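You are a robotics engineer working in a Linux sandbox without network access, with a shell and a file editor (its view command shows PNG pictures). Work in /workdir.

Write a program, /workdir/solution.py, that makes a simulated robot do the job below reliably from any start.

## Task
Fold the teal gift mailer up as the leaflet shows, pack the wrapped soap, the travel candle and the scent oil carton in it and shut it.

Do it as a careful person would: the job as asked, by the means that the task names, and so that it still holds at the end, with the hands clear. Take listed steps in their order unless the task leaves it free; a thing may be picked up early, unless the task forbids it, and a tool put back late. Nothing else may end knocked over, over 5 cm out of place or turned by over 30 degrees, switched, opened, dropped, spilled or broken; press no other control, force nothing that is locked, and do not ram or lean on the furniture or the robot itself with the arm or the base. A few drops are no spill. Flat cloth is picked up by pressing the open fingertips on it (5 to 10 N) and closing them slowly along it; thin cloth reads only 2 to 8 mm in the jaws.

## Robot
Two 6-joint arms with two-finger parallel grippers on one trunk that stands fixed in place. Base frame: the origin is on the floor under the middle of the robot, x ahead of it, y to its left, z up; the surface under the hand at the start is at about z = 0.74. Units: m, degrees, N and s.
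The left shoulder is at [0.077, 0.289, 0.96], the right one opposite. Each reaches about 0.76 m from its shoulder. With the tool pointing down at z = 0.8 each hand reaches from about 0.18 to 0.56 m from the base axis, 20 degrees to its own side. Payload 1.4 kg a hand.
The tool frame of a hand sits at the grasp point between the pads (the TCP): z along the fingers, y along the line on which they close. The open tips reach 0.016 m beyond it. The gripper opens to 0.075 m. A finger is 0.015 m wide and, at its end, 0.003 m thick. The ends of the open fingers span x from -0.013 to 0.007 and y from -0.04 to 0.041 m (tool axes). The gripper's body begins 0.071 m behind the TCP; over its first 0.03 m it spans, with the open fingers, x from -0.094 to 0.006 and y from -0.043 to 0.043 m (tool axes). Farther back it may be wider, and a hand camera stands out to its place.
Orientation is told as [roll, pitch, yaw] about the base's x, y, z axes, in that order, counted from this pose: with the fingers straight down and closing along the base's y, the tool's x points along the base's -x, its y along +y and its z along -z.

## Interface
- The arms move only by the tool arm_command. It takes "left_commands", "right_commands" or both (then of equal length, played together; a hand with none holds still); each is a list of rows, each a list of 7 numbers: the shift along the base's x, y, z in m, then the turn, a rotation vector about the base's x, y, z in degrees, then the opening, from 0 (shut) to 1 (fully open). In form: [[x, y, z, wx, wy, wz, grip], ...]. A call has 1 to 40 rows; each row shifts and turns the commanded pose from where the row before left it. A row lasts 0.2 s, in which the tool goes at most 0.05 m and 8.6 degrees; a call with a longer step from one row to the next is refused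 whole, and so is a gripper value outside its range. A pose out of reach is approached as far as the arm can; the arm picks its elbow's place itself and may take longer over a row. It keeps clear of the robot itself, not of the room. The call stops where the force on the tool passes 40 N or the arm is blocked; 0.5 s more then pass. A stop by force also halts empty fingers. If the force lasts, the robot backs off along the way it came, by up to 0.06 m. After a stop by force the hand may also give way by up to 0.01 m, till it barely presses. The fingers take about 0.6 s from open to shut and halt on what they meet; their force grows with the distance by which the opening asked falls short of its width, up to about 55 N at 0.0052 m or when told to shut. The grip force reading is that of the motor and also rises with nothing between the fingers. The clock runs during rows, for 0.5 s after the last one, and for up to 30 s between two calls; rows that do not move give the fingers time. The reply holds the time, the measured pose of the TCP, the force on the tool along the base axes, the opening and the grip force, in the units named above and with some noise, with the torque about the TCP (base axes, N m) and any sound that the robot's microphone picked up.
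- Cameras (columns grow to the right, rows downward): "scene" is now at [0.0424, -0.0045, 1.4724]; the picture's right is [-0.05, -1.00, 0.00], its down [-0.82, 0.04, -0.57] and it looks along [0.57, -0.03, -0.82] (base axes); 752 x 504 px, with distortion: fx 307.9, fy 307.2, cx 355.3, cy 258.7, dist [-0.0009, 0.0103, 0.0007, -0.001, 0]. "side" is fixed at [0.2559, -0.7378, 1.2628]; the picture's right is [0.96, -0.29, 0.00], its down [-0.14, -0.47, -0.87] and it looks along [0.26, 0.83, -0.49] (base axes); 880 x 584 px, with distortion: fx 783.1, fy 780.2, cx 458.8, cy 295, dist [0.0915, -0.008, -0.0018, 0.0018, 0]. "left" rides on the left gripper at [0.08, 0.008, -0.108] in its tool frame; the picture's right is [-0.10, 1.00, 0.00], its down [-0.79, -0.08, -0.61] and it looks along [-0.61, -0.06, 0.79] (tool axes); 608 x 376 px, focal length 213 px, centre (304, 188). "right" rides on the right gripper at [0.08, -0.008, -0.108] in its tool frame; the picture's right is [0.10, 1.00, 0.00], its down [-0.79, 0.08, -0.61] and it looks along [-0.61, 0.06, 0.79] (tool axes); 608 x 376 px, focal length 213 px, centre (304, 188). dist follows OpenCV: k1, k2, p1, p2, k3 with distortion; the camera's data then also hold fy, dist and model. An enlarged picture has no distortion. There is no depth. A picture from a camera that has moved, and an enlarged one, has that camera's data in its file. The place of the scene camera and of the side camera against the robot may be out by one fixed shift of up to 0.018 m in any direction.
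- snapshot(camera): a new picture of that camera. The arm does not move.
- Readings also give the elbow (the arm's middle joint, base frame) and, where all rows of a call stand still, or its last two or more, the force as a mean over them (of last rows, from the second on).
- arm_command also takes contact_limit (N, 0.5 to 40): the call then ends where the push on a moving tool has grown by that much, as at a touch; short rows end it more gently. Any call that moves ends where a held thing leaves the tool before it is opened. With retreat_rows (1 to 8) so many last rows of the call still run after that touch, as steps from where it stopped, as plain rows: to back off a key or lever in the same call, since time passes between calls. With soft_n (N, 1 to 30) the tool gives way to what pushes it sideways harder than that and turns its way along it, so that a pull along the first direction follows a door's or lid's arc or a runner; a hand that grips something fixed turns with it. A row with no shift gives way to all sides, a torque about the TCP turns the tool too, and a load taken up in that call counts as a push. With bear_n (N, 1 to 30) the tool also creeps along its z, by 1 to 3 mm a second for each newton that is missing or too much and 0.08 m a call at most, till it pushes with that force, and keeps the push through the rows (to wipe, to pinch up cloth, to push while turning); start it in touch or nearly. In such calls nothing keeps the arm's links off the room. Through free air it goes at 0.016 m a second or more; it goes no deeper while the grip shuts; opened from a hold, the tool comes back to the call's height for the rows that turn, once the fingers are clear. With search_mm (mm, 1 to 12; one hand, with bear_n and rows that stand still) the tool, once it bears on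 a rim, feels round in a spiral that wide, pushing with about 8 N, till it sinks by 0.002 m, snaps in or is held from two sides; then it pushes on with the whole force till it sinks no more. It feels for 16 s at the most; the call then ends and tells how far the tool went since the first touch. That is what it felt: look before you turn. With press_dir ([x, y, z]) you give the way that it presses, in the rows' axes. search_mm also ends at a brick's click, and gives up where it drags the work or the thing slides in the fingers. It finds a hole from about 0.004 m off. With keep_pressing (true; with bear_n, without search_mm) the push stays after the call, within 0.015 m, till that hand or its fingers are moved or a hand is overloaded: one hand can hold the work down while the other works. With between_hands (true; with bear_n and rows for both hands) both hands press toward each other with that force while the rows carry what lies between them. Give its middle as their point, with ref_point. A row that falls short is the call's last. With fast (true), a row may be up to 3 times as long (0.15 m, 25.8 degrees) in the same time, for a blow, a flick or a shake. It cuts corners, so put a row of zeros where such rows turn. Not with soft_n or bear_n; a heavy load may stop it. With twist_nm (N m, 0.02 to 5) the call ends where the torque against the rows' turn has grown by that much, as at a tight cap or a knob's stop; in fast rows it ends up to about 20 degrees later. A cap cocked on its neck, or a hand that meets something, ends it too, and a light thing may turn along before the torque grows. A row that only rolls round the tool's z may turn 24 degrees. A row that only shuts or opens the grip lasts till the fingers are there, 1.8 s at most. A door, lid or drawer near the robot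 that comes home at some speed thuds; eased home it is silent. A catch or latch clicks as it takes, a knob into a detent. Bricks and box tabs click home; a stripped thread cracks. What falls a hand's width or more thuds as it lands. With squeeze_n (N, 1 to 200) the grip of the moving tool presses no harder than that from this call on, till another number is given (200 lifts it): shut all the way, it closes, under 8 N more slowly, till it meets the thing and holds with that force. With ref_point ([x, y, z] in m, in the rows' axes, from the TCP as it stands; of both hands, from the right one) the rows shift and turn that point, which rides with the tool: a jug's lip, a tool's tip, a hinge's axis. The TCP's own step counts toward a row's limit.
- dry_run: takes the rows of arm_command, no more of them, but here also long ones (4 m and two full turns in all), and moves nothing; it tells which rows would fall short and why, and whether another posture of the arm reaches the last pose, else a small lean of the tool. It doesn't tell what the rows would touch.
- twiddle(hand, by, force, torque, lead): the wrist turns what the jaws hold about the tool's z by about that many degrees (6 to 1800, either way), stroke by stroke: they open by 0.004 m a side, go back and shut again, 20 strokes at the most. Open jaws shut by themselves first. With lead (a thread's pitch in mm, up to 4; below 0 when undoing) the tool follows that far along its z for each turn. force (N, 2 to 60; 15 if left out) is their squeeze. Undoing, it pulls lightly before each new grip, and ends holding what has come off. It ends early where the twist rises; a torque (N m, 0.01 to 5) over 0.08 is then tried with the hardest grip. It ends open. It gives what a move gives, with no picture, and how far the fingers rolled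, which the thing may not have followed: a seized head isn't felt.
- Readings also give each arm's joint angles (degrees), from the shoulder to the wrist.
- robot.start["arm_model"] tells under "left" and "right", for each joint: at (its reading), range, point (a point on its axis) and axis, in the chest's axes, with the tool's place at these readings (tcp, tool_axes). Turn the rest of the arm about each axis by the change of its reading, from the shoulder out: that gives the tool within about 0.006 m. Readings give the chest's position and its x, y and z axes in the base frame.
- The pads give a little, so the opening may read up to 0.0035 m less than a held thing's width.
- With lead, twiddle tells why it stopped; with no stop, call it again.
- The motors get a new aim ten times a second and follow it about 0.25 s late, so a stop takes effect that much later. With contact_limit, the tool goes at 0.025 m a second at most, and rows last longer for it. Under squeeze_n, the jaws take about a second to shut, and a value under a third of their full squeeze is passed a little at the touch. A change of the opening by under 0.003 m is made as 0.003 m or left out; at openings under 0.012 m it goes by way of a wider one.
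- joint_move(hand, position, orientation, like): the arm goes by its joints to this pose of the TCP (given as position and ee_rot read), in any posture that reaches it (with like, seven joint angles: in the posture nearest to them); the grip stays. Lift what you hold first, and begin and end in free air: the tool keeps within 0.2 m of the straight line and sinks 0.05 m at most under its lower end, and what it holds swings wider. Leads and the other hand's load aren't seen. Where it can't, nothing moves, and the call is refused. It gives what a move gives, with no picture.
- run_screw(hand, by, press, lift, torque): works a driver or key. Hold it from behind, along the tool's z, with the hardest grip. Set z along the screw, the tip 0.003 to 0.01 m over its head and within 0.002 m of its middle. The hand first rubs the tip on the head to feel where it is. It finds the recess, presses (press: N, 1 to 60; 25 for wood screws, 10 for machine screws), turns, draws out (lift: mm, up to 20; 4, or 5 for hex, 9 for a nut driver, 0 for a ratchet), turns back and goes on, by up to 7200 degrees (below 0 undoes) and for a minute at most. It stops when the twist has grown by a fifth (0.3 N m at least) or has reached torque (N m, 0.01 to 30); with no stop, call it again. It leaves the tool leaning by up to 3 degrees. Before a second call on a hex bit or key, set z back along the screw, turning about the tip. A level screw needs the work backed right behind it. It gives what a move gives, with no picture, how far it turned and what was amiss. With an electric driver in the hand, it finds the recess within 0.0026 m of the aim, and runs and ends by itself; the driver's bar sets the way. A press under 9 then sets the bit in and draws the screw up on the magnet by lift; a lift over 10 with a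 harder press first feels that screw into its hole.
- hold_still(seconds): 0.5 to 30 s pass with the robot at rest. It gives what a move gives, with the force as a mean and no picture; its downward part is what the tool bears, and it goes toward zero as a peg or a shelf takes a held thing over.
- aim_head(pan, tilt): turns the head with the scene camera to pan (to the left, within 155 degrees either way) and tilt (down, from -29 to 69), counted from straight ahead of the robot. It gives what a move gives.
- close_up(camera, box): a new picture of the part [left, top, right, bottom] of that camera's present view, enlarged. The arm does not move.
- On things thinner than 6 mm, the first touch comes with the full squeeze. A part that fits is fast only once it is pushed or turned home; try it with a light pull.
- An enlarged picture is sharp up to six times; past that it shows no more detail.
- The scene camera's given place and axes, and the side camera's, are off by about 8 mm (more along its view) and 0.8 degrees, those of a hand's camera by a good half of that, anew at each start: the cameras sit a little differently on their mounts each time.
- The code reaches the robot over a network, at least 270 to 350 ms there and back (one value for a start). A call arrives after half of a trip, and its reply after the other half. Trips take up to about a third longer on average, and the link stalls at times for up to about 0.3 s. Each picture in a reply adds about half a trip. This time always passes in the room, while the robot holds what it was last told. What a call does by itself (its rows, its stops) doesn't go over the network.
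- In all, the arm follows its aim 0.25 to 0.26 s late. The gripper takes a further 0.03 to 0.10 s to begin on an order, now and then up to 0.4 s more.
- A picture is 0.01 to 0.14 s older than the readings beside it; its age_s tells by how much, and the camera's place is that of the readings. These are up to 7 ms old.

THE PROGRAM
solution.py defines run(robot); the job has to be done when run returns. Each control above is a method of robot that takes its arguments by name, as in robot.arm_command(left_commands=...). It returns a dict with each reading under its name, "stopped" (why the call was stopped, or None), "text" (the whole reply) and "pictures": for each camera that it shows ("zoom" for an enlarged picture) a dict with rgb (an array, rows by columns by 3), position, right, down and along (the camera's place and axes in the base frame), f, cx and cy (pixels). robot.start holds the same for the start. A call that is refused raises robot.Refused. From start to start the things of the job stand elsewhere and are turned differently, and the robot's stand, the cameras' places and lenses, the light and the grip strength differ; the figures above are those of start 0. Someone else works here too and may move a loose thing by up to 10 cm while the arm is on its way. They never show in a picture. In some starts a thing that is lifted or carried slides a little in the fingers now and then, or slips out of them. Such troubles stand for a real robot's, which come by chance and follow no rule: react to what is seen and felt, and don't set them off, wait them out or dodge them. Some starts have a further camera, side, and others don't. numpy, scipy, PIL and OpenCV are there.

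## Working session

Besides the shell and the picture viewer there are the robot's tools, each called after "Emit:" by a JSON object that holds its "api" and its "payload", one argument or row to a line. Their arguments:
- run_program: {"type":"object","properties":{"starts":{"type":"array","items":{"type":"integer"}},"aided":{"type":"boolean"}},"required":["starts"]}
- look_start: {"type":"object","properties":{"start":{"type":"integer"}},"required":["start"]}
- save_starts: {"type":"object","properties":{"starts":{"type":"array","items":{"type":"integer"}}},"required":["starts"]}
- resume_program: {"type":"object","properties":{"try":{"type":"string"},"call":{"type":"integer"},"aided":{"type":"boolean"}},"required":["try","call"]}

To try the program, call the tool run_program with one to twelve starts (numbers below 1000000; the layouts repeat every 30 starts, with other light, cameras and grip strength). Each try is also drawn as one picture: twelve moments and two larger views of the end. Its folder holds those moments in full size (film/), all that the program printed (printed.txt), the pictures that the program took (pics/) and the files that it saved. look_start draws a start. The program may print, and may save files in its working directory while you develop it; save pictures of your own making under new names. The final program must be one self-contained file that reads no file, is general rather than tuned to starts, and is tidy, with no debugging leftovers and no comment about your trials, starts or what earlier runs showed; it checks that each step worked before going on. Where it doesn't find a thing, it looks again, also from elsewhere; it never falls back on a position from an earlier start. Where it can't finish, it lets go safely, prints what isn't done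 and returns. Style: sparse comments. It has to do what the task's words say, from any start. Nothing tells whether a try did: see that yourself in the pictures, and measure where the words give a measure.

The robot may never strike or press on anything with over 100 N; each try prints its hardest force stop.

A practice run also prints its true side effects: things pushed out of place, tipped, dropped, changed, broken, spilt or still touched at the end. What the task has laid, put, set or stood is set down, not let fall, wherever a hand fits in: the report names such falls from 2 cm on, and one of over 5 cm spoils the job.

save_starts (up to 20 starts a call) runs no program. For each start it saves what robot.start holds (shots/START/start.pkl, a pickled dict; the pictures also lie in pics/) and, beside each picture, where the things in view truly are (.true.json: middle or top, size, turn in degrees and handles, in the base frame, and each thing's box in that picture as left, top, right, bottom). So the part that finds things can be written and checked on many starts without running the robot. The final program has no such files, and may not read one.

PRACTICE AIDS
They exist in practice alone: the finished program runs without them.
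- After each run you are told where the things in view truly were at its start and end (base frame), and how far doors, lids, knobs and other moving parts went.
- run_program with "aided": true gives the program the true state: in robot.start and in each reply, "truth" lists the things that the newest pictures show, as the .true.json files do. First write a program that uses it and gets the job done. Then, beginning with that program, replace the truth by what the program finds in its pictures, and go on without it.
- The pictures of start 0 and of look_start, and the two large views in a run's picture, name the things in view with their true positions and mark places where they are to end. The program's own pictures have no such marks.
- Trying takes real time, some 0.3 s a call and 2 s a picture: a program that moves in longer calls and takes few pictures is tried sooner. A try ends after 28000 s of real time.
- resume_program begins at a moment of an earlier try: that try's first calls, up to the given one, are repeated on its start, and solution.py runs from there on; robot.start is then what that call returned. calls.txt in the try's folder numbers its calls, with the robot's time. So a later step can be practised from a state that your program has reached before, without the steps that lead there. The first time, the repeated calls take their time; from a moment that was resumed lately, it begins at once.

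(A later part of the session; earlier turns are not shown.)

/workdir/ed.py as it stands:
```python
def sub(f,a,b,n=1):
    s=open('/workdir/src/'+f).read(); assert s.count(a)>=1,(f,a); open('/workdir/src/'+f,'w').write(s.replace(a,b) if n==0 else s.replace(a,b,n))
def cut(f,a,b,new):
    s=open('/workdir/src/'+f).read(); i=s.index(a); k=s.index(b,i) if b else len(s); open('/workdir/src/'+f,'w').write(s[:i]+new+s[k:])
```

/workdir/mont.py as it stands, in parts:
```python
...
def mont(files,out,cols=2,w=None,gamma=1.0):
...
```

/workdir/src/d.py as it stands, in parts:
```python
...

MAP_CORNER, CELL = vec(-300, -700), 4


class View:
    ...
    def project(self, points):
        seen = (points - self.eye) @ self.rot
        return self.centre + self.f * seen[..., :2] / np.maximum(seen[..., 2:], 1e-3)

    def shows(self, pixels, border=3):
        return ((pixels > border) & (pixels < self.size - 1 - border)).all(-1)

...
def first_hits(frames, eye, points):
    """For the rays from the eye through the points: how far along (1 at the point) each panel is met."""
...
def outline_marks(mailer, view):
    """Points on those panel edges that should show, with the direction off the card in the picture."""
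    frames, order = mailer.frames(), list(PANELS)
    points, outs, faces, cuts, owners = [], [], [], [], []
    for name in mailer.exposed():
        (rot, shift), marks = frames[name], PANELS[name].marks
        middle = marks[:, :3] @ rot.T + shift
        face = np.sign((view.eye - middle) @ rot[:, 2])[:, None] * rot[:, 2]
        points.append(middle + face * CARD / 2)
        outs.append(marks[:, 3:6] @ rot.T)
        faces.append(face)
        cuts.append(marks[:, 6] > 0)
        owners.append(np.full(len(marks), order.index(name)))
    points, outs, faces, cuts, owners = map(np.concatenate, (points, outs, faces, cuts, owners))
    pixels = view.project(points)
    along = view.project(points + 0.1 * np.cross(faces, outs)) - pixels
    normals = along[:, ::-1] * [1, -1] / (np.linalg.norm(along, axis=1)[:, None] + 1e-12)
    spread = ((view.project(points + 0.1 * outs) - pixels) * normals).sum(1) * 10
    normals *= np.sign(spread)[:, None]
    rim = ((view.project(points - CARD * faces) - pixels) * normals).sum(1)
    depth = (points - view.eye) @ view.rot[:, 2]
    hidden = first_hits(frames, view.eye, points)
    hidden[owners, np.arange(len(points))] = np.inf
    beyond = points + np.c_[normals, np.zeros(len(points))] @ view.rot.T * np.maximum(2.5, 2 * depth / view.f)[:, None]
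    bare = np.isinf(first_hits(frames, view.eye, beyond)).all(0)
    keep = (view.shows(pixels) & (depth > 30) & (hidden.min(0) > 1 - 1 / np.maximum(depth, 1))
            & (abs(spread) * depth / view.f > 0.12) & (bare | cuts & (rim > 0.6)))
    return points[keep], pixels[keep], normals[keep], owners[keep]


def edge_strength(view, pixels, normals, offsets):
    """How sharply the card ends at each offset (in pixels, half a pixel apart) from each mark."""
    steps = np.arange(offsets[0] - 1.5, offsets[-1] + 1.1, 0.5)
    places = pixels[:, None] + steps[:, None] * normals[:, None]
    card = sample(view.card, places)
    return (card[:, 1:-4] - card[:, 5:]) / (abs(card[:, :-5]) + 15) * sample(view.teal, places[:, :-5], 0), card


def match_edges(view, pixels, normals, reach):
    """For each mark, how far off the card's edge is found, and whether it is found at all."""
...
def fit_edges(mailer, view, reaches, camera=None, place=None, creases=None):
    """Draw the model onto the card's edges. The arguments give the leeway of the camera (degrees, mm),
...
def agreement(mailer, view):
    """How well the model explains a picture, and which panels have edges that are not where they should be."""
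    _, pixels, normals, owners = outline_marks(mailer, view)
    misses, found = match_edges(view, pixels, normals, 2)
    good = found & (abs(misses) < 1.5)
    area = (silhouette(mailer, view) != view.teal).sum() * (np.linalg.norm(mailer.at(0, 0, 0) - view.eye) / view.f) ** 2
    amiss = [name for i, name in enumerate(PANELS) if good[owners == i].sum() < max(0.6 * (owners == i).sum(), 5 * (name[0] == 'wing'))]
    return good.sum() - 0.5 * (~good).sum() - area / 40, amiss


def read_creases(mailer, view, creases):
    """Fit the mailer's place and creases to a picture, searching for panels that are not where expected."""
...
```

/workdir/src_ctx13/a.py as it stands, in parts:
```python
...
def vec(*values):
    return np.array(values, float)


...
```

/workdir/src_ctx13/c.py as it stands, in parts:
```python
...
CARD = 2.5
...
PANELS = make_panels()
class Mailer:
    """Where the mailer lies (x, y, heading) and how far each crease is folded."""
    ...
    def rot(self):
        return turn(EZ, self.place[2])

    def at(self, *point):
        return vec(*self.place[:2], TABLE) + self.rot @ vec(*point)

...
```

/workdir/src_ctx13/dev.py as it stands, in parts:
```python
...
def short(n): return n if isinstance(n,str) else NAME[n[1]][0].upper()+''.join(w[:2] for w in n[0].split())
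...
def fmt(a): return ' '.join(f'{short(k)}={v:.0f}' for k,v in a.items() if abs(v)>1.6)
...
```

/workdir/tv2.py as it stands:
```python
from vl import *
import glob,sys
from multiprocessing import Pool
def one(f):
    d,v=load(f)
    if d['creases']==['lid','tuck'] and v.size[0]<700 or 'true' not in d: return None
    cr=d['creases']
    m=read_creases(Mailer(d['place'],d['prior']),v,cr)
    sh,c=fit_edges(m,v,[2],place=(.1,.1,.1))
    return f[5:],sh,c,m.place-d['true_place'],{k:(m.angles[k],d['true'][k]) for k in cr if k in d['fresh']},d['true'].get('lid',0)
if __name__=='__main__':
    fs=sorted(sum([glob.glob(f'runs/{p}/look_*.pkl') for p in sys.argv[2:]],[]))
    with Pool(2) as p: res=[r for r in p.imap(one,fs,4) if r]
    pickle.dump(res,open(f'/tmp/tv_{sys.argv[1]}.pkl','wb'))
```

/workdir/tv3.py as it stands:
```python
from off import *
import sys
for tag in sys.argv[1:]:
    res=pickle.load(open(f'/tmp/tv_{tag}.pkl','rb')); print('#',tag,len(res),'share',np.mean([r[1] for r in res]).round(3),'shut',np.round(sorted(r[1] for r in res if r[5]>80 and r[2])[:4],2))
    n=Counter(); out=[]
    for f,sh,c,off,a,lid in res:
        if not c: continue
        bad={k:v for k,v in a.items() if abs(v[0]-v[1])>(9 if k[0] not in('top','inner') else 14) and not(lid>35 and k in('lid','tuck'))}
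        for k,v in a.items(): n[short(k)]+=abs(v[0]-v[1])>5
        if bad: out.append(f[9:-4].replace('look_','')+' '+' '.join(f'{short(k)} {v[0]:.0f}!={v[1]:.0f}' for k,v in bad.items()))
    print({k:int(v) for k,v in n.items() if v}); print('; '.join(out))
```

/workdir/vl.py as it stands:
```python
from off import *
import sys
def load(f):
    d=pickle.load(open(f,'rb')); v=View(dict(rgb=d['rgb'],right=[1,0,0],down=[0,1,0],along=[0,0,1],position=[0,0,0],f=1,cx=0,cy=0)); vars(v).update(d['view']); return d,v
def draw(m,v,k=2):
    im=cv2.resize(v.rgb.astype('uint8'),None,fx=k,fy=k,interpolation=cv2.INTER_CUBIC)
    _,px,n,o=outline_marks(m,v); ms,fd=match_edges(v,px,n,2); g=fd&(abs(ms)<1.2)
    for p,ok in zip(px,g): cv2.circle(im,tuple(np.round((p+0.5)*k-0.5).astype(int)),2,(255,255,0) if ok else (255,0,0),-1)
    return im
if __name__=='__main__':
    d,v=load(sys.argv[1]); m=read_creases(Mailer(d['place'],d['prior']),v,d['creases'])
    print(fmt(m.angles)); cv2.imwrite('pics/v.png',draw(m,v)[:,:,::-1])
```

```bash
cd /workdir && cat > t26.py <<'E'
from vl import *
ims=[]
for f in ('081_start62/look_218','081_start83/look_033','081_start64/look_310','081_start76/look_188'):
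    d,v=load(f'runs/{f}.pkl')
    m=read_creases(Mailer(d['place'],d['prior']),v,d['creases']);print(f,fmt(d['prior']),'\n ->',fmt(m.angles),agreement(m,v)[0])
    ims.append(draw(m,v,1))
cv2.imwrite('pics/v.png',np.vstack([np.hstack(ims[:2]),np.hstack(ims[2:])])[:,:,::-1])
E
python3 t26.py
```

```text
081_start62/look_218 front=85 back=89 tuck=-2 Lfrea=89 Lbaea=89 Lto=5 Lin=10 Lwi=6 Rfrea=90 Rbaea=90 Rou=90 Rto=80 Rin=100 
 -> front=88 back=86 lid=4 Lfrea=-2 Lbaea=93 Lto=5 Lin=8 Lwi=11 Rfrea=90 Rbaea=90 Rou=90 Rto=80 Rin=100 Rwi=2 180.45735976765707
081_start83/look_033  
 -> Lin=4 Rfrea=66 Rin=3 143.38999384596272
081_start64/look_310 front=88 back=88 lid=4 Lfrea=90 Lbaea=90 Lou=90 Lto=80 Lin=100 Lwi=8 Rfrea=90 Rbaea=90 Rou=90 Rto=80 Rin=100 Rwi=2 
 -> front=88 back=88 lid=11 tuck=-23 Lfrea=90 Lbaea=90 Lou=90 Lto=80 Lin=100 Lwi=27 Rfrea=90 Rbaea=90 Rou=90 Rto=80 Rin=100 Rwi=73 -676.592217492452
081_start76/look_188 front=60 back=70 Lfrea=6 Lbaea=-13 Lin=14 Lwi=11 Rfrea=6 Rbaea=89 Rto=-11 Rin=27 Rwi=-2 
 -> front=60 back=72 Lfrea=8 Lbaea=-13 Lin=15 Lwi=9 Rfrea=4 Rbaea=77 Rto=-3 Rin=19 Rwi=-3 60.04097254549677
```

View /workdir/pics/v.png

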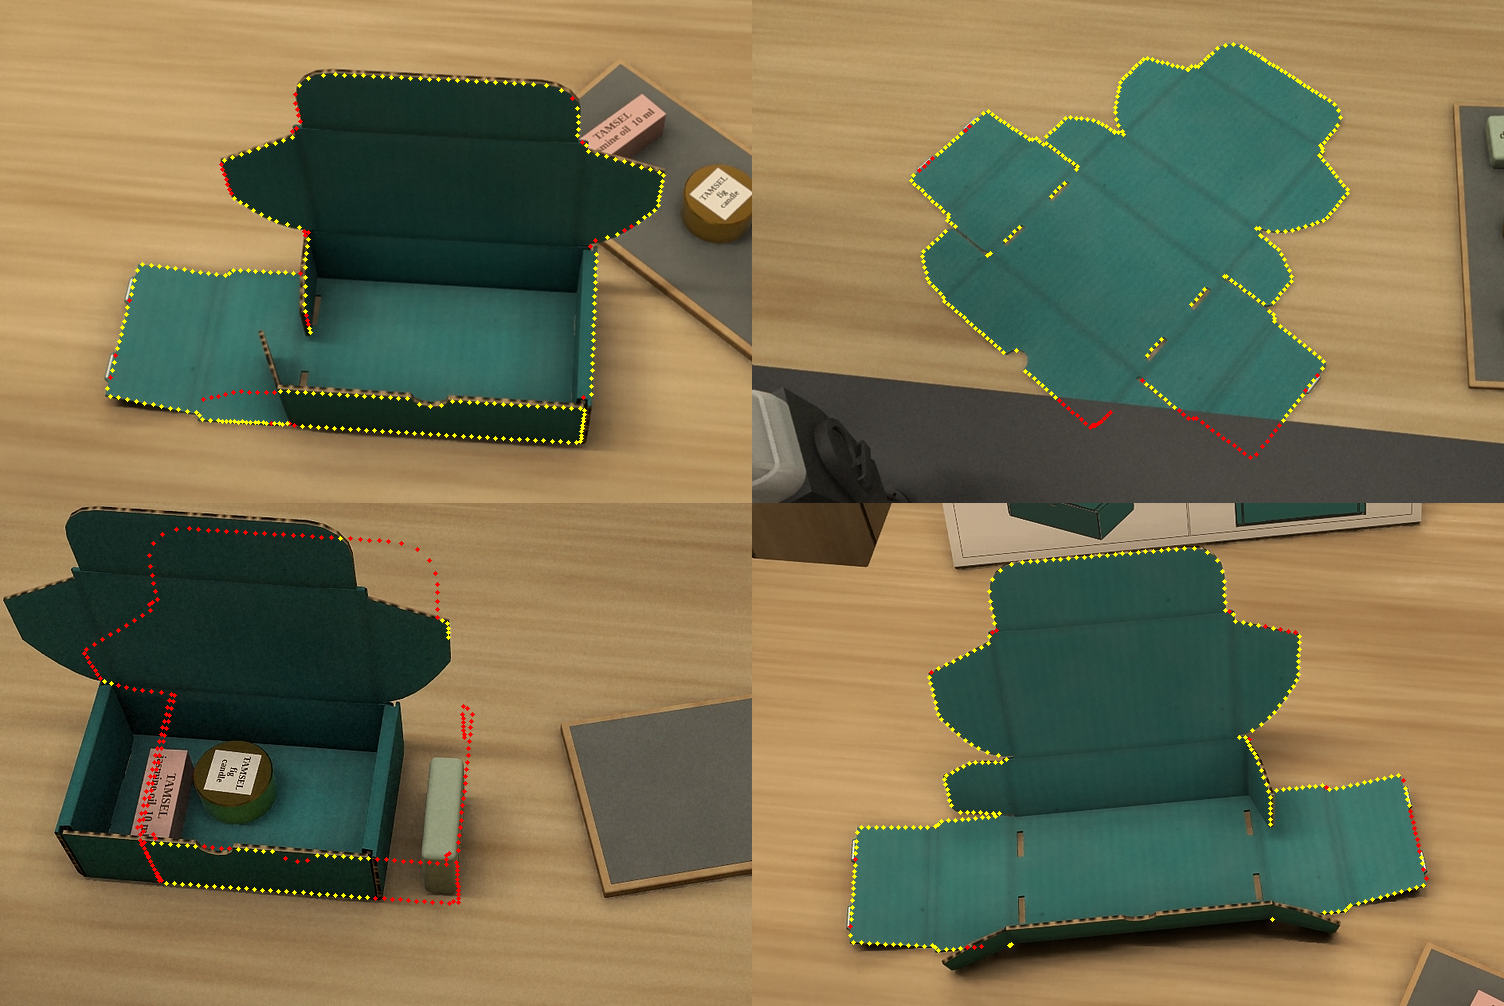

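```bash
cd /workdir && python3 - <<'E'
from ed import *
cut('d.py',"    rim = ((view.project(points - CARD * faces)","def edge_strength",'''    far = points - CARD * faces
    rim = cuts & (((view.project(far) - pixels) * normals).sum(1) > 0.6)
    depth = (points - view.eye) @ view.rot[:, 2]
    hidden = first_hits(frames, view.eye, points)
    hidden[owners, np.arange(len(points))] = np.inf
    seen = view.shows(pixels) & (depth > 30) & (hidden.min(0) > 1 - 1 / np.maximum(depth, 1))
    aside = normals @ view.rot.T[:2] * np.maximum(2.5, 2 * depth / view.f)[:, None]
    before, beyond, behind = np.isfinite(first_hits(
        frames, view.eye, np.vstack([points - aside, points + aside, far + aside]))).any(0).reshape(3, -1)
    # The card's colour ends at the table, and on both sides of the brown rim of a cut edge.
    near = seen & ((abs(spread) * depth / view.f > 0.12) & (rim | ~beyond) | rim & before)
    behind &= seen & rim
    points = np.vstack([points[near], far[behind]])
    return points, view.project(points), np.vstack([normals[near], -normals[behind]]), np.r_[owners[near], owners[behind]]


''')
sub('d.py',"""    amiss = [name for i, name in enumerate(PANELS) if good[owners == i].sum() < max(0.6 * (owners == i).sum(), 5 * (name[0] == 'wing'))]
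""","""    amiss = [name for i, name in enumerate(PANELS) if good[owners == i].sum() < max(
        0.6 * (owners == i).sum(), 5 * (name[0] in ('wing', 'front ear', 'back ear')))]
""")
E
sed -n '/^def outline_marks/,/^def edge_strength/p' src/d.py | tail -22; export OMP_NUM_THREADS=1 OPENBLAS_NUM_THREADS=1; time python3 tv2.py m3 '081_*'; python3 tv3.py m3
```

```text
    pixels = view.project(points)
    along = view.project(points + 0.1 * np.cross(faces, outs)) - pixels
    normals = along[:, ::-1] * [1, -1] / (np.linalg.norm(along, axis=1)[:, None] + 1e-12)
    spread = ((view.project(points + 0.1 * outs) - pixels) * normals).sum(1) * 10
    normals *= np.sign(spread)[:, None]
    far = points - CARD * faces
    rim = cuts & (((view.project(far) - pixels) * normals).sum(1) > 0.6)
    depth = (points - view.eye) @ view.rot[:, 2]
    hidden = first_hits(frames, view.eye, points)
    hidden[owners, np.arange(len(points))] = np.inf
    seen = view.shows(pixels) & (depth > 30) & (hidden.min(0) > 1 - 1 / np.maximum(depth, 1))
    aside = normals @ view.rot.T[:2] * np.maximum(2.5, 2 * depth / view.f)[:, None]
    before, beyond, behind = np.isfinite(first_hits(
        frames, view.eye, np.vstack([points - aside, points + aside, far + aside]))).any(0).reshape(3, -1)
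    # The card's colour ends at the table, and on both sides of the brown rim of a cut edge.
    near = seen & ((abs(spread) * depth / view.f > 0.12) & (rim | ~beyond) | rim & before)
    behind &= seen & rim
    points = np.vstack([points[near], far[behind]])
    return points, view.project(points), np.vstack([normals[near], -normals[behind]]), np.r_[owners[near], owners[behind]]


def edge_strength(view, pixels, normals, offsets):
# m3 333 share 0.753 shut [0.4 0.4 0.4 0.5]
{'front': 1, 'Lfrea': 1, 'Lto': 11, 'Lin': 4, 'Rfrea': 2, 'Lwi': 23, 'lid': 15, 'tuck': 14, 'Rto': 2, 'Rin': 8}
64/310 Lwi 31!=7; 66/276 Rto 88!=70; 73/117 Lwi 2!=11; 76/188 front 61!=73 Lfrea -1!=-18; 83/033 Rfrea 66!=-0
real	2m4.721s
user	4m4.522s
sys	0m1.249s
```

```bash
cd /workdir && cat > t26.py <<'E'
from vl import *
ims=[]
for f in ('081_start62/look_218','081_start76/look_170'):
    d,v=load(f'runs/{f}.pkl')
    m=Mailer(d['place'],d['true']|{'base':0})
    for k in range(2): fit_edges(m,v,[6,4,2,2],place=(3,3,1.5),creases={n:2 for n in d['creases']})
    print(fmt(m.angles),agreement(m,v)[0])
    _,px,n,o=outline_marks(m,v); ms,fd=match_edges(v,px,n,2); i=o==1
    print(np.c_[px[i],n[i],ms[i],fd[i]][::6])
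    c=v.project(m.at(-40,60,30)).astype(int)*4
    ims.append(draw(m,v,4)[c[1]-250:c[1]+200,c[0]-500:c[0]+700])
cv2.imwrite('pics/v.png',np.vstack(ims)[:,:,::-1])
E
python3 t26.py
```

```text
front=88 back=87 lid=3 Lfrea=66 Lbaea=93 Lin=13 Lwi=11 Rfrea=90 Rbaea=90 Rou=90 Rto=80 Rin=100 190.68348744380827
[[289.  423.2  -0.9   0.4   1.8   1. ]
 [321.5 392.6   0.1  -1.   -0.3   1. ]
 [372.2 395.7   0.1  -1.   -0.2   1. ]
 [429.6 405.8   0.1  -1.   -0.8   1. ]
 [485.3 402.5   0.1  -1.   -0.5   1. ]
 [536.6 405.6   0.1  -1.   -0.5   1. ]
 [583.5 410.2   1.    0.1   0.8   1. ]
 [581.  431.2   1.    0.1   0.    1. ]
 [559.2 441.4  -0.1   1.   -0.5   1. ]
 [510.6 438.4  -0.1   1.    0.2   1. ]
 [462.1 435.5  -0.1   1.   -0.2   1. ]
 [413.7 432.5  -0.1   1.   -0.5   1. ]
 [365.6 429.5  -0.1   1.   -0.3   1. ]
 [317.6 426.6  -0.1   1.   -0.3   1. ]
 [296.8 387.2  -0.1   1.   -1.8   1. ]
 [347.3 390.3  -0.1   1.   -1.5   1. ]
 [398.  393.3  -0.1   1.   -1.8   1. ]
 [460.  397.   -0.1   1.   -1.3   1. ]
 [511.2 400.1  -0.1   1.   -1.2   1. ]
 [562.5 403.2  -0.1   1.   -1.1   1. ]]
front=73 back=74 lid=2 Lfrea=-18 Lbaea=-18 Lin=14 Lwi=8 Rfrea=-19 Rbaea=88 Rou=-2 Rto=3 Rin=15 271.0432142822776
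[[236.7 417.4  -0.6   0.8  -1.2   1. ]
 [246.7 405.5   0.   -1.   -1.5   1. ]
 [294.8 407.3   0.   -1.   -1.3   1. ]
 [343.1 409.1   0.   -1.   -1.3   1. ]
 [402.2 411.3   0.   -1.   -1.3   1. ]
 [450.9 413.1   0.   -1.   -1.3   1. ]
 [499.7 414.9   0.   -1.   -1.2   1. ]
 [476.9 427.   -0.    1.   -0.7   1. ]
 [431.  425.3  -0.    1.   -0.7   1. ]
 [385.3 423.6  -0.    1.   -0.2   1. ]
 [339.6 421.9  -0.    1.   -0.2   1. ]
 [294.2 420.1  -0.    1.   -0.7   1. ]
 [248.8 418.4  -0.    1.   -0.7   1. ]
 [255.  401.8  -0.    1.   -0.3   1. ]
 [303.2 403.6  -0.    1.   -0.5   1. ]
 [355.9 407.5  -0.1   1.   -0.4   1. ]
 [410.5 407.6  -0.    1.   -0.6   1. ]
 [459.2 409.4  -0.    1.   -0.4   1. ]
 [508.  411.2  -0.    1.    0.    1. ]]
```

View /workdir/pics/v.png

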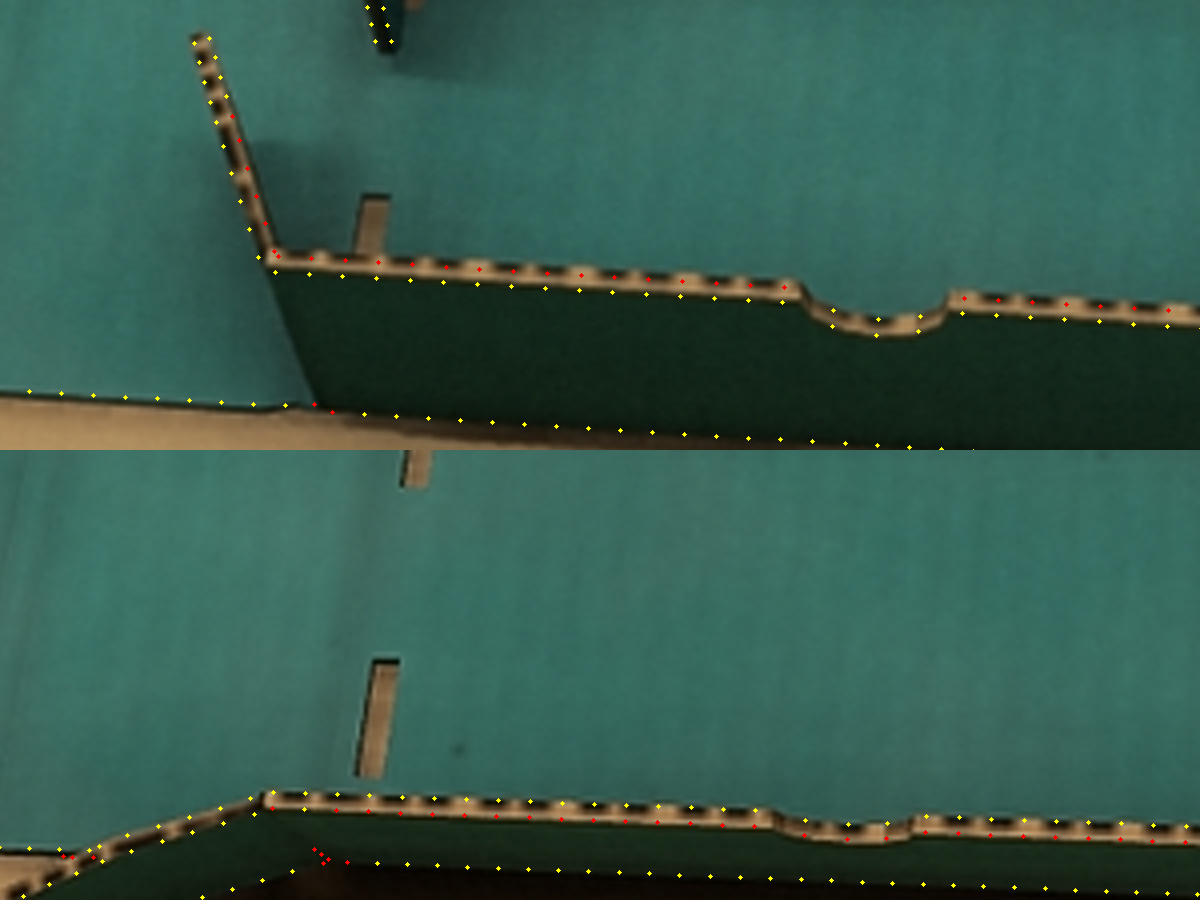

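```bash
cd /workdir && python3 - <<'E'
from ed import *
sub('d.py',"""    far = points - CARD * faces
    rim = cuts & (((view.project(far) - pixels) * normals).sum(1) > 0.6)""","""    far = points - RIM * faces
    rim = cuts & (((view.project(far) - pixels) * normals).sum(1) > 0.85)""")
sub('d.py',"MAP_CORNER, CELL = vec(-300, -700), 4\n","MAP_CORNER, CELL = vec(-300, -700), 4\nRIM = 3.5  # how thick a cut edge of the card looks\n")
E
export OMP_NUM_THREADS=1 OPENBLAS_NUM_THREADS=1; time python3 tv2.py m4 '081_*'; python3 tv3.py m4; python3 - <<'E'
from off import *
for tag in('old','m2','m4'):
    res=pickle.load(open(f'/tmp/tv_{tag}.pkl','rb')); E={}
    for f,sh,c,off,a,lid in res:
        for k,v in a.items():
            if sh>.3 and v[1]>50 and lid<30 and abs(v[0]-v[1])<10: E.setdefault(short(k),[]).append(v[0]-v[1])
    print(tag,' '.join(f'{k} {np.mean(v):.1f}±{np.std(v):.1f}' for k,v in E.items()))
E
```

```text
# m4 333 share 0.812 shut [0.5 0.5 0.5 0.5]
{'Lto': 18, 'Lin': 2, 'Rfrea': 2, 'Lwi': 22, 'lid': 14, 'tuck': 15, 'Rto': 2, 'Rin': 7}
64/310 Lwi 24!=7; 66/215 Rfrea 73!=85; 66/276 Rto 87!=70; 73/117 Lwi 2!=11; 83/033 Rfrea 66!=-0
old front -1.8±0.7 back -0.9±1.7 Rfrea -0.5±3.2 Lbaea 0.0±0.5 Lfrea 1.2±0.5 tuck -0.4±0.7 Lwi -0.7±0.3 Lou -2.0±0.0
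m2 front -1.4±0.4 back -1.2±1.5 Rfrea -0.4±3.1 Lbaea -0.1±0.5 Lfrea 1.0±0.6 tuck -0.4±0.7 Lwi -0.8±0.4 Lou -2.8±0.0
m4 front -1.2±0.4 back -0.6±1.4 Rfrea -2.0±0.3 Lfrea 1.1±0.4 Lbaea 0.1±0.4 tuck -0.4±0.7 Lwi -0.8±0.4 Lou -3.1±0.0
real	2m5.848s
user	4m7.069s
sys	0m1.677s
```

```bash
cd /workdir && cat src/i.py
```

```text
# ---------------------------------------------------------------- packing

BOARD = 9.0


# Ranges of View.tint.
AMBER = (-0.2, 0.3, -3), (0.7, 4, 0.3)
WHITE = (-0.25, -0.42, 0), (-0.05, -0.17, 0.9)
SAGE = (-0.36, -0.28, -0.3), (-0.165, -0.05, 0.6)
PINK = (-0.05, -0.42, -0.4), (0.25, -0.16, 0.6)


class Good:
    """One of the goods: its size and colour, the grip it can take, its place in the box, and where it is now."""

    def __init__(self, name, size, colour, squeeze, slot, leans, label=None):
        self.name, self.size, self.colour = name, vec(*size), colour
        self.squeeze, self.slot, self.leans, self.label = squeeze, slot, leans, label
        self.round = size[0] == size[1]
        self.foot, self.heading, self.doubted = None, 0.0, None

    def __repr__(self):
        return self.name

    def points(self, along, across, height=0.0):
        """A grid of points on the good, in shares of its size."""
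        return np.array([self.foot + turn(EZ, self.heading) @ (self.size * [x, y, height]) for x in along for y in across])

    def find(self, view, mailer):
        """Take the good's place from its label or its top in a picture; False if neither shows."""
        return (self.label and self.find_face(view, mailer, WHITE, self.label, self.label)
                or self.find_face(view, mailer, self.colour, *self.size[:2]))

    def find_face(self, view, mailer, colour, length, width):
        tint = view.tint()
        mask = cv2.morphologyEx(cv2.inRange(tint, *colour), cv2.MORPH_OPEN, np.ones((2, 2)))

        def measured(patch, floor=TABLE + BOARD):
            outline = view.onto(view.rays(patch[:, 0] - 0.5), floor + self.size[2])[:, :2].astype('float32')
            middle, (a, b), angle = cv2.minAreaRect(outline)
            hollow = max(0, 0.6 - cv2.contourArea(outline) / (a * b + 1))
            misfit = abs(min(a, b) - width) + 0.3 * abs(max(a, b) - length) + 50 * hollow
            return misfit, vec(*middle, floor), angle + 90 * (a < b)

        patches = cv2.findContours(mask, cv2.RETR_EXTERNAL, cv2.CHAIN_APPROX_NONE)[0]
        patch = min(patches, key=lambda p: measured(p)[0], default=None)
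        if patch is None or measured(patch)[0] > 3 + width / 6:
            return False
        _, self.foot, self.heading = measured(patch)
        around = view.project(self.points((-0.7, 0, 0.7), (-1, -0.8, 0.8, 1)))
        if (abs(mailer.local(self.foot)[:2]) < (54, 90)).all():
            _, self.foot, self.heading = measured(patch, TABLE + CARD)
        elif np.mean((sample(tint[..., 0], around) > -0.08) & (sample(tint[..., 1], around) > -0.14)) > 0.7:
            _, self.foot, self.heading = measured(patch, TABLE)
        return True

    def shows_in(self, view):
        """Whether both flanks of the good are where they should be, as the hand over it sees them."""
        low, high = self.colour
        mask = cv2.inRange(view.tint(), (*low[:2], low[2] - 0.15), high) > 0
        flanks = [self.points(np.linspace(-0.25, 0.25, 9), side * np.linspace(0.15, 0.35, 5), not self.round) for side in SIDES]
        return all(sample(mask, view.project(flank), 0).mean() > 0.25 for flank in flanks)

    def grasp(self, foot, heading, lean, tilt=0.0):
        """Jaws round the good, leaning back along its length and tilted across it."""
        rot = turn(EZ, heading) @ turn(EX, tilt) @ posture(lean)
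        low = 4 + jut(rot, -EZ) + abs(rot[2, 1]) * self.size[1] / 2
        return Way(foot + turn(EZ, heading) @ vec(4 if self.round else -2, 0, low), rot)


def make_goods():
    return [Good('travel candle', (50, 50, 24), AMBER, 15, (17, 11.5), (39,), label=30),
            Good('wrapped soap', (72, 48, 21), SAGE, 15, (-5, -44), (31, 36)),
            Good('scent oil carton', (70, 24, 24), PINK, 7, (-5, 55), (31, 36))]


class Packer(Builder):
    def __init__(self, robot):
        super().__init__(robot)
        self.goods = make_goods()

    def packed(self, good):
        return good.foot is not None and (abs(self.mailer.local(good.foot)[:2]) < (45, 80)).all()

    def find_goods(self):
        """Look for the goods on the board's side of the table, then in the box, farther afield and from the hand."""
        def region(xs, ys):
            return self.enlarge([vec(x, y, TABLE) for x in xs for y in ys], 0)

        views = (lambda: region((270, 740), (-400, self.mailer.place[1] + 90)), lambda: self.last_look,
                 lambda: region((150, 850), (-650, 0)), lambda: region((150, 850), (-100, 600)),
                 lambda: self.hand_view(RIGHT))
        missing = self.goods
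        for take in views:
            view = take()
            missing = [good for good in missing if not good.find(view, self.mailer)]
            dev_found(self, view, missing)  # dev
            if not missing:
                return
        raise GiveUp(f'the {missing[0].name} is not to be seen')

    def best_grasp(self, good, foot, options):
        """Of these headings, leans and tilts, the one that takes the good at this place, and its margin."""
        arm, card = self.hands.arms[RIGHT], self.mailer.surface()

        def margin(option):
            way = good.grasp(foot, *option)
            return min(arm.margin(way, card), arm.margin(way.but(50 * EZ), card))

        best = first_fit(options, margin)
        return best, margin(best)

    def bearing(self, good):
        out = good.foot - self.hands.arms[RIGHT].points[0]
        return np.degrees(np.arctan2(out[1], out[0]))

    def any_heading(self, good):
        return [(self.bearing(good) + swing, lean, 0) for lean in good.leans for swing in (0, 30, -30, 60, -60, 90, -90)]

    def own_heading(self, good, leans, tilts=(0,)):
        return [(wrap(good.heading, 180) + flip, lean, tilt) for tilt in tilts for lean in leans for flip in (0, 180)]

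    def detour(self, start, end):
        """How far out to the right the hand goes between two poses, so that its camera passes the lid."""
        arm, card = self.hands.arms[RIGHT], self.mailer.surface()

        def margin(shift):
            return min(arm.margin(Way(*between((start.tip, start.rot), (end.tip, end.rot), k)).but(shift), card)
                       for k in np.linspace(0, 1, 7))

        return first_fit([self.mailer.way(0, -out, 0) for out in (0, 30, 60, 90, 120)], margin)

    def pull_nearer(self, good):
        """Draw a good that is too far off to be grasped toward the robot, by its far top edge."""
        heading = self.bearing(good)
        if not good.round:
            heading += wrap(good.heading + 90 - heading, 180)
        along = turn(EZ, heading) @ EX
        options = self.any_heading(good) if good.round else self.own_heading(good, good.leans)
        distance = first_fit(range(30, 160, 20), lambda d: self.best_grasp(good, good.foot - d * along, options)[1] - 3)

        def ways(option):
            depth, lean = option
            rot, beyond = turn(EZ, heading) @ posture(lean), (depth * sin(lean) + 9) / cos(lean)
            hook = Way(good.foot + (good.size[1] / 2 + beyond + 5) * along + (good.size[2] - depth) * EZ, rot, good.size[0] / 2)
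            return [hook.but(-(depth + 18) / cos(lean) * rot[:, 2]), hook, hook.but(-(distance + 6) * along)]

        above, hook, end = ways(self.easiest(RIGHT, [(d, lean) for d in (14, 11) for lean in (25, 33, 40, 46, 51)], ways))
        say('   pull', distance, heading)  # dev
        self.travel(RIGHT, above, height=60)
        self.hands.move({RIGHT: [hook, hook, end, end.but(8 * along), end.but(8 * along + 50 * EZ)]}, step=10)

    def make_reachable(self, good):
        """Turn a good that lies awkwardly with a more upright hand, or else draw it nearer."""
        (wanted, _, _), then = self.best_grasp(good, good.foot, self.any_heading(good))
        (heading, lean, _), now = self.best_grasp(good, good.foot, self.own_heading(good, (20, 8, -4, -12)))
        turned = good.grasp(good.foot, heading + wrap(wanted - heading, 180), lean)
        if min(then, now, self.hands.arms[RIGHT].margin(turned, self.mailer.surface())) < 3:
            return self.pull_nearer(good)
        way = good.grasp(good.foot, heading, lean)
        say('   turn', heading, wanted, lean, now, then)  # dev
        self.pick(good, way)
        self.hands.move({RIGHT: [way.but(12 * EZ), turned.but(12 * EZ)]}, step=12)
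        self.set_down(good, [turned], 60 * EZ)

    def holds(self, good):
        return abs(self.hands.gap(RIGHT) - good.size[1] + 1) < 5

    def pick(self, good, way, aside=0.0):
        hands = self.hands
        way = way.but(gap=min(FULL_GAP, good.size[1] + 30))
        self.travel(RIGHT, way.but(50 * EZ + aside), height=90)
        hands.move({RIGHT: way.but(50 * EZ)}, step=25, rest=1)
        seen_twice = good.doubted is not None and np.linalg.norm(good.doubted - good.foot) < 4
        dev_hand(self, good)  # dev
        if not seen_twice and not good.shows_in(self.hand_view(RIGHT)):
            good.doubted = good.foot
            raise Halted(f'the {good.name} has moved')
        hands.move({RIGHT: way}, step=12, rest=1)
        hands.move({RIGHT: way.but(gap=0)}, squeeze_n=good.squeeze, rest=8)
        say('  gripped', hands.gap(RIGHT), hands.state['right_finger_force'], way.tip - hands.tip(RIGHT))  # dev
        if not self.holds(good):
            raise Halted(f'the {good.name} is not in the jaws')
        hands.carrying = True

    def set_down(self, good, path, away):
        hands, gap = self.hands, good.size[1] + 6
        hands.move({RIGHT: path + [path[-1].but(force=-1.5 * EZ)]}, step=8, rest=2)
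        tr(self, f'set {hands.gap(RIGHT):.1f} {self.mailer.local(path[-1].tip)}', RIGHT)  # dev
        hands.carrying = False
        hands.move({RIGHT: path[-1].but(gap=gap)}, rest=3)
        hands.move({RIGHT: [path[-1].but(shift, gap=gap) for shift in (25 * EZ, away)]}, step=15, squeeze_n=200)

    def pack(self, good):
        m, hands = self.mailer, self.hands
        options = self.any_heading(good) if good.round else self.own_heading(good, good.leans, (0, 5, -5, 9, -9))
        grasp, margin = self.best_grasp(good, good.foot, options)
        if margin < 3:
            return self.make_reachable(good)
        way, good.heading = good.grasp(good.foot, *grasp), grasp[0]
        tilt = 0 if good.round else 9 * np.sign(good.slot[1])
        goal = self.easiest(RIGHT, [good.grasp(m.at(*good.slot, CARD), m.place[2], lean, tilt) for lean in good.leans],
                            lambda w: [w, w.but(68 * EZ)])
        inward = m.way(-5, -0.8 * tilt, 0)
        beside = goal.but(m.way(-25, -175 - good.slot[1], 42))
        aside = self.detour(way.but(36 * EZ), beside)
        carry = [way.but(36 * EZ), way.but(36 * EZ + aside), beside.but(aside), beside]
        self.pick(good, way, aside)
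        try:
            hands.move({RIGHT: carry}, step=22)
            self.confirm()
            hands.move({RIGHT: [beside.but(26 * EZ), goal.but(68 * EZ + inward)]}, step=22, rest=2)
            hands.trim(RIGHT)
            if not self.holds(good):
                raise Halted(f'the {good.name} has slipped')
            self.set_down(good, [goal.but(32 * EZ + inward), goal.but(28 * EZ), goal], m.way(-15, 0, 80))
        except Halted:
            if hands.carrying and self.holds(good):
                here = Way(*hands.pose(RIGHT))
                back = [here.but((goal.tip[2] + 70 - here.tip[2]) * EZ), beside.but(26 * EZ)]
                hands.move({RIGHT: back + carry[::-1]}, step=22)
                self.set_down(good, [way], 60 * EZ)
                hands.move({RIGHT: way.but(60 * EZ + aside, gap=hands.gaps[RIGHT])})
            raise
```

```bash
cd /workdir && awk '/== packscentoil1/{p=1} /== fold_tuck1/{p=0} p' runs/081_start64/printed.txt | cut -c1-200; ls runs/081_start64/ | grep -v pkl; sed -n '296,312p' runs/081_start64/calls.txt | tr '\n' ';'
```

```text
== packscentoil1 call 272 t=666
  gripped 23.8 6.9 [-0.5 -0.2  1.6]
  set 23.8 [-7.  55.  11.7] r:[-7. 56. 14.] F[ 0.5  0.2 -2. ] |  |  
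  look 287 [418.4 111.3  -0.3] 0.74/195  | off [ 0.4 18.3 -0.3] 
  goods [15. 13.  2.]/86 err[-1. -1. -0.] [  60. -154.    9.]/20 err[-2. -0.  0.] [-6. 55.  2.]/0 err[-1. -0. -0.]
== packwrappeds1 call 288 t=702
   posture (19.66770362854004, 31, 9) -0.9
   posture (np.float64(91.52969041932025), 36, 0) -1.1
   posture (19.66770362854004, -4, 0) -7.6
   pull 50 109.7
   confirm 1644.3
   HALTED the mailer has moved
  look 294 [417.5 125.7   2.4] 0.74/194 lid=4 | off [ 0.5 18.7  0.4] 
  goods [15. 13.  2.]/87 err[-2. -1. -0.] [  53. -171.    9.]/17 err[-4. -1.  0.] [-6. 54.  2.]/0 err[-0. -0. -0.]
== packwrappeds2 call 295 t=717
  gripped 49.0 14.2 [-0.8 -1.3  1.4]
  set 47.9 [ -7.  -44.   13.6] r:[ 10. -24.  65.] F[  4.4   0.8 -13.5] | back=90 Rwi=-1 |  
  look 310 [447.4 166.4   9.8] 0.08/20 Lwi=14 Rwi=90 | off [  5.4 -32.6   8.8] lid 4!=-1 Lwi 14!=7
  look 312 [442.5 218.4   0.9] 0.74/209 Lwi=8 Rwi=1 | off [ 0.5 19.4 -0.1] 
== slide1 call 312 t=750
   route [442.5 218.4   0.9] [420. 140.   2.] 5
  look 321 [418.7 148.6   2.1] 0.70/179  | off [ 0.7 18.6  0.1] 
  goods [12.  7.  2.]/87 err[-2. -0. -0.] [  -5. -138.    9.]/1 err[-5.  0.  9.] TILT169 [-7. 50.  2.]/1 err[ 1. -0. -0.]
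== packwrappeds3 call 322 t=775
  gripped 49.8 10.7 [-0.5 -1.4  1.1]
   confirm 585.5
  set 49.6 [ -7.  -44.   13.6] r:[ -8. -41.  21.] F[ 1.2  0.  -3.6] | lid=-1 |  
  look 337 [419.5 156.7   1.7] 0.72/184  | off [ 0.5 18.7 -0.3] 
  goods [12.  7.  2.]/86 err[-2. -1. -0.] [ -4. -51.   2.]/0 err[-0. -0. -0.] TILT180 [-7. 50.  2.]/2 err[ 0. -0. -0.]
calls.txt
film
film.png
pics
printed.txt
solution.py
296 722.8 s arm_command;297 723.2 s close_up;298 724.8 s arm_command;299 725.2 s snapshot;300 725.7 s snapshot;301 728.0 s arm_command;302 732.5 s arm_command;303 735.1 s arm_command;304 735.6 s close_up;305 738.9 s arm_command;306 742.8 s arm_command;307 744.5 s arm_command;308 746.6 s arm_command;309 750.2 s arm_command;310 750.6 s close_up;311 752.2 s snapshot;312 752.9 s close_up;
```

```bash
cd /workdir && ls runs/081_start64/pics | sed -n '1,400p' | grep png | tail -42 | head -22 | tr '\n' ' '; cat mont.py; ls runs/081_start64/film
```

```text
361_zoom.png 368_zoom.png 369_zoom.png 371_zoom.png 373_right.png 374_right.png 379_zoom.png 385_zoom.png 386_zoom.png 388_zoom.png 392_zoom.png 395_zoom.png 397_zoom.png 400_zoom.png 404_zoom.png 406_zoom.png 410_zoom.png 432_zoom.png 436_zoom.png 438_zoom.png 443_zoom.png 459_zoom.png import sys,glob
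from PIL import Image,ImageDraw
import numpy as np
def mont(files,out,cols=2,w=None,gamma=1.0):
    ims=[Image.open(f).convert('RGB') for f in files]
    w=w or ims[0].width; h=int(ims[0].height*w/ims[0].width)
    W=Image.new('RGB',(w*cols,h*((len(ims)+cols-1)//cols)))
    for i,(m,f) in enumerate(zip(ims,files)):
        m.thumbnail((w,h),Image.LANCZOS) if m.width>w else None
        if m.width<w*0.95 and m.height<h*0.95:
            k=min(w/m.width,h/m.height); m=m.resize((int(m.width*k),int(m.height*k)),Image.LANCZOS)
        m=Image.fromarray((255*(np.array(m)/255)**gamma).astype('uint8'))
        ImageDraw.Draw(m).text((3,3),f.split('/')[-1][:-4],fill='yellow')
        W.paste(m,((i%cols)*w,(i//cols)*h))
    W.save(out)
if __name__=='__main__':
    run=sorted(glob.glob(f'runs/{sys.argv[1]}*'))[-1]
    fs=[]
    for p in sys.argv[4:]: fs+=sorted(glob.glob(f'{run}/pics/{p}*.png'))
    mont(fs,'pics/m.png',int(sys.argv[2]),int(sys.argv[3]),0.7)
    print(len(fs))
00_0s.png
01_32s.png
02_73s.png
03_116s.png
04_169s.png
05_244s.png
06_394s.png
07_547s.png
08_723s.png
09_837s.png
10_980s.png
11_1100s.png
```

```bash
cd /workdir && python3 - <<'E'
import glob
from mont import mont
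fs=sorted(glob.glob('runs/081_start64/pics/*.png'))
import re
sel=[f for f in fs if 285<=int(re.findall(r'(\d+)_\w+.png',f)[0])<=345]
print([f.split('/')[-1] for f in sel])
mont(sel[:12],'pics/m.png',4,440,0.8)
E
```

```text
['285_zoom.png', '287_zoom.png', '291_zoom.png', '294_zoom.png', '296_zoom.png', '299_zoom.png', '300_zoom.png', '302_zoom.png', '304_right.png', '305_right.png', '310_zoom.png', '316_zoom.png', '317_zoom.png', '319_zoom.png', '321_right.png', '322_right.png', '327_zoom.png', '333_zoom.png', '334_zoom.png', '336_zoom.png', '340_zoom.png', '341_zoom.png', '344_zoom.png']
```

View /workdir/pics/m.png

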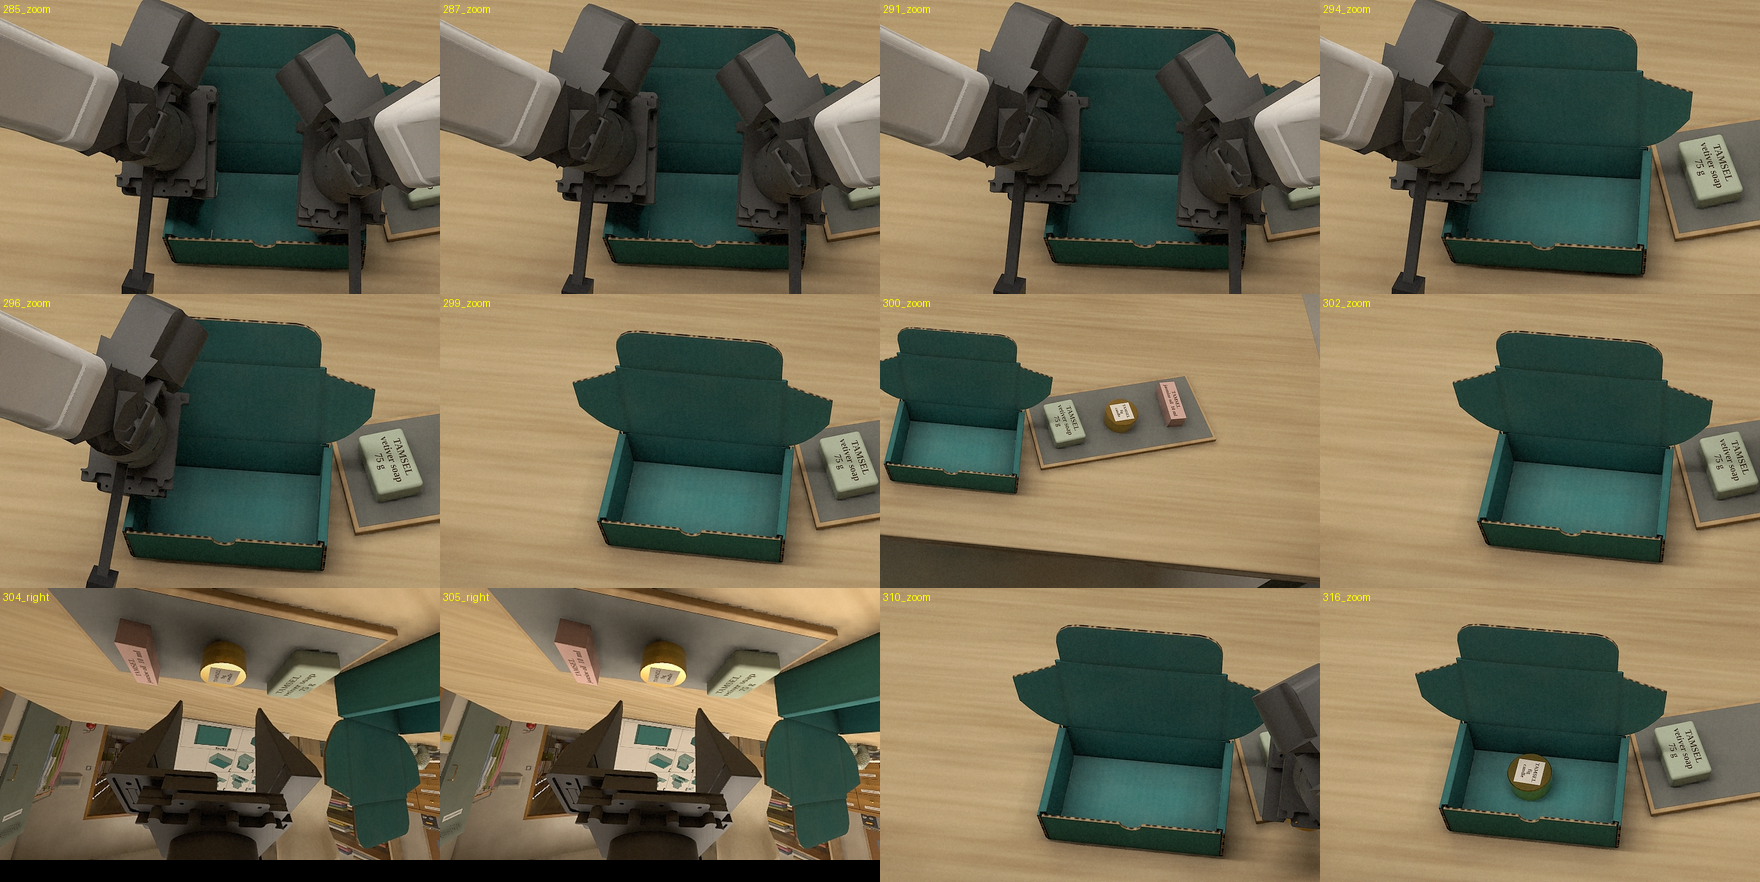

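```bash
cd /workdir && python3 - <<'E'
import glob
from mont import mont
fs=sorted(glob.glob('runs/081_start64/pics/*.png'))
import re
sel=[f for f in fs if 333<=int(re.findall(r'(\d+)_\w+.png',f)[0])<=372]
print([f.split('/')[-1] for f in sel])
mont([s for s in sel if s[-12:-9] in('333','336','340','344','346','347','348','349','352','353','354','358','359','360')][:9],'pics/m.png',3,520,0.8)
E
```

```text
['333_zoom.png', '334_zoom.png', '336_zoom.png', '340_zoom.png', '341_zoom.png', '344_zoom.png', '346_right.png', '347_right.png', '351_zoom.png', '357_zoom.png', '358_scene.png', '359_zoom.png', '361_zoom.png', '368_zoom.png', '369_zoom.png', '371_zoom.png']
```

View /workdir/pics/m.png

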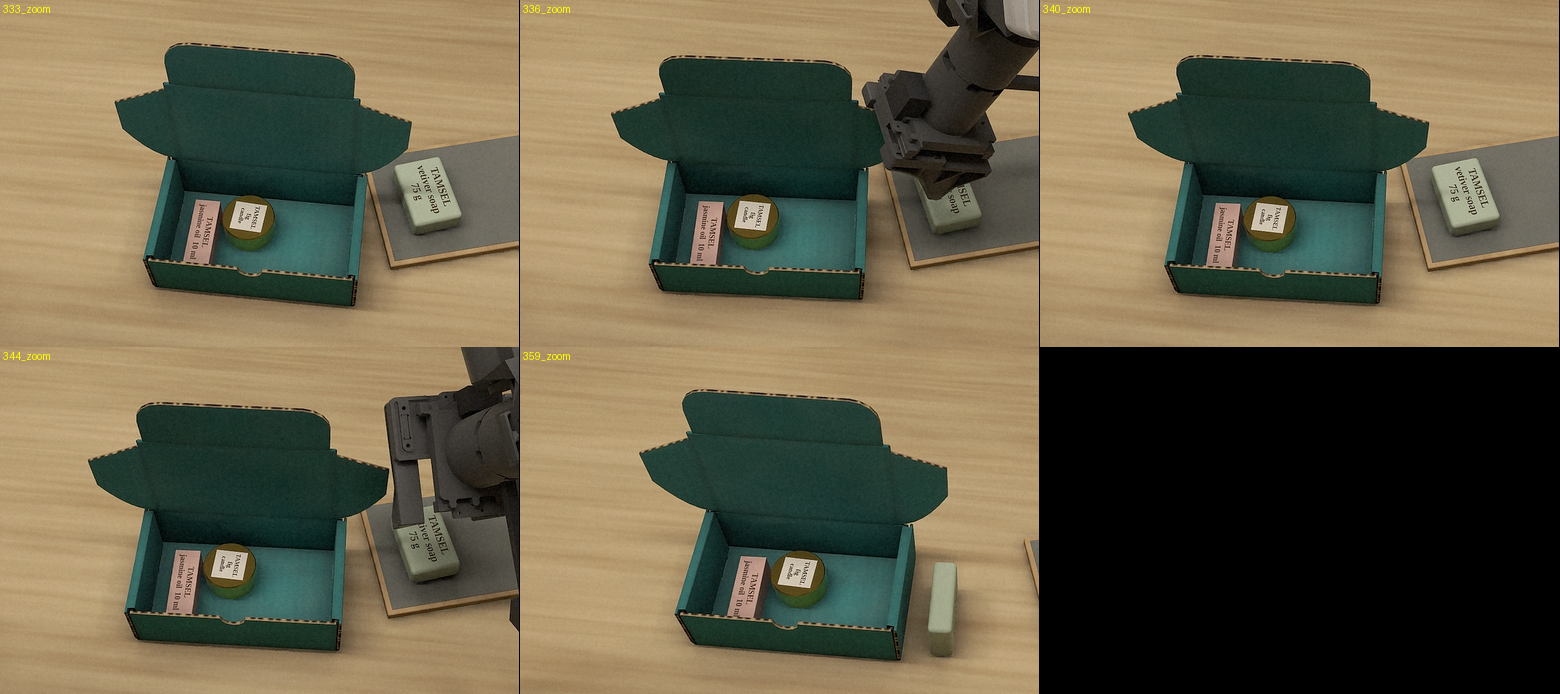

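```bash
cd /workdir && python3 - <<'E'
from mont import mont
mont([f'runs/081_start64/pics/{n}.png' for n in ('344_zoom','351_zoom','357_zoom')],'pics/m.png',3,520,0.8)
E
```

```text
(no output)
```

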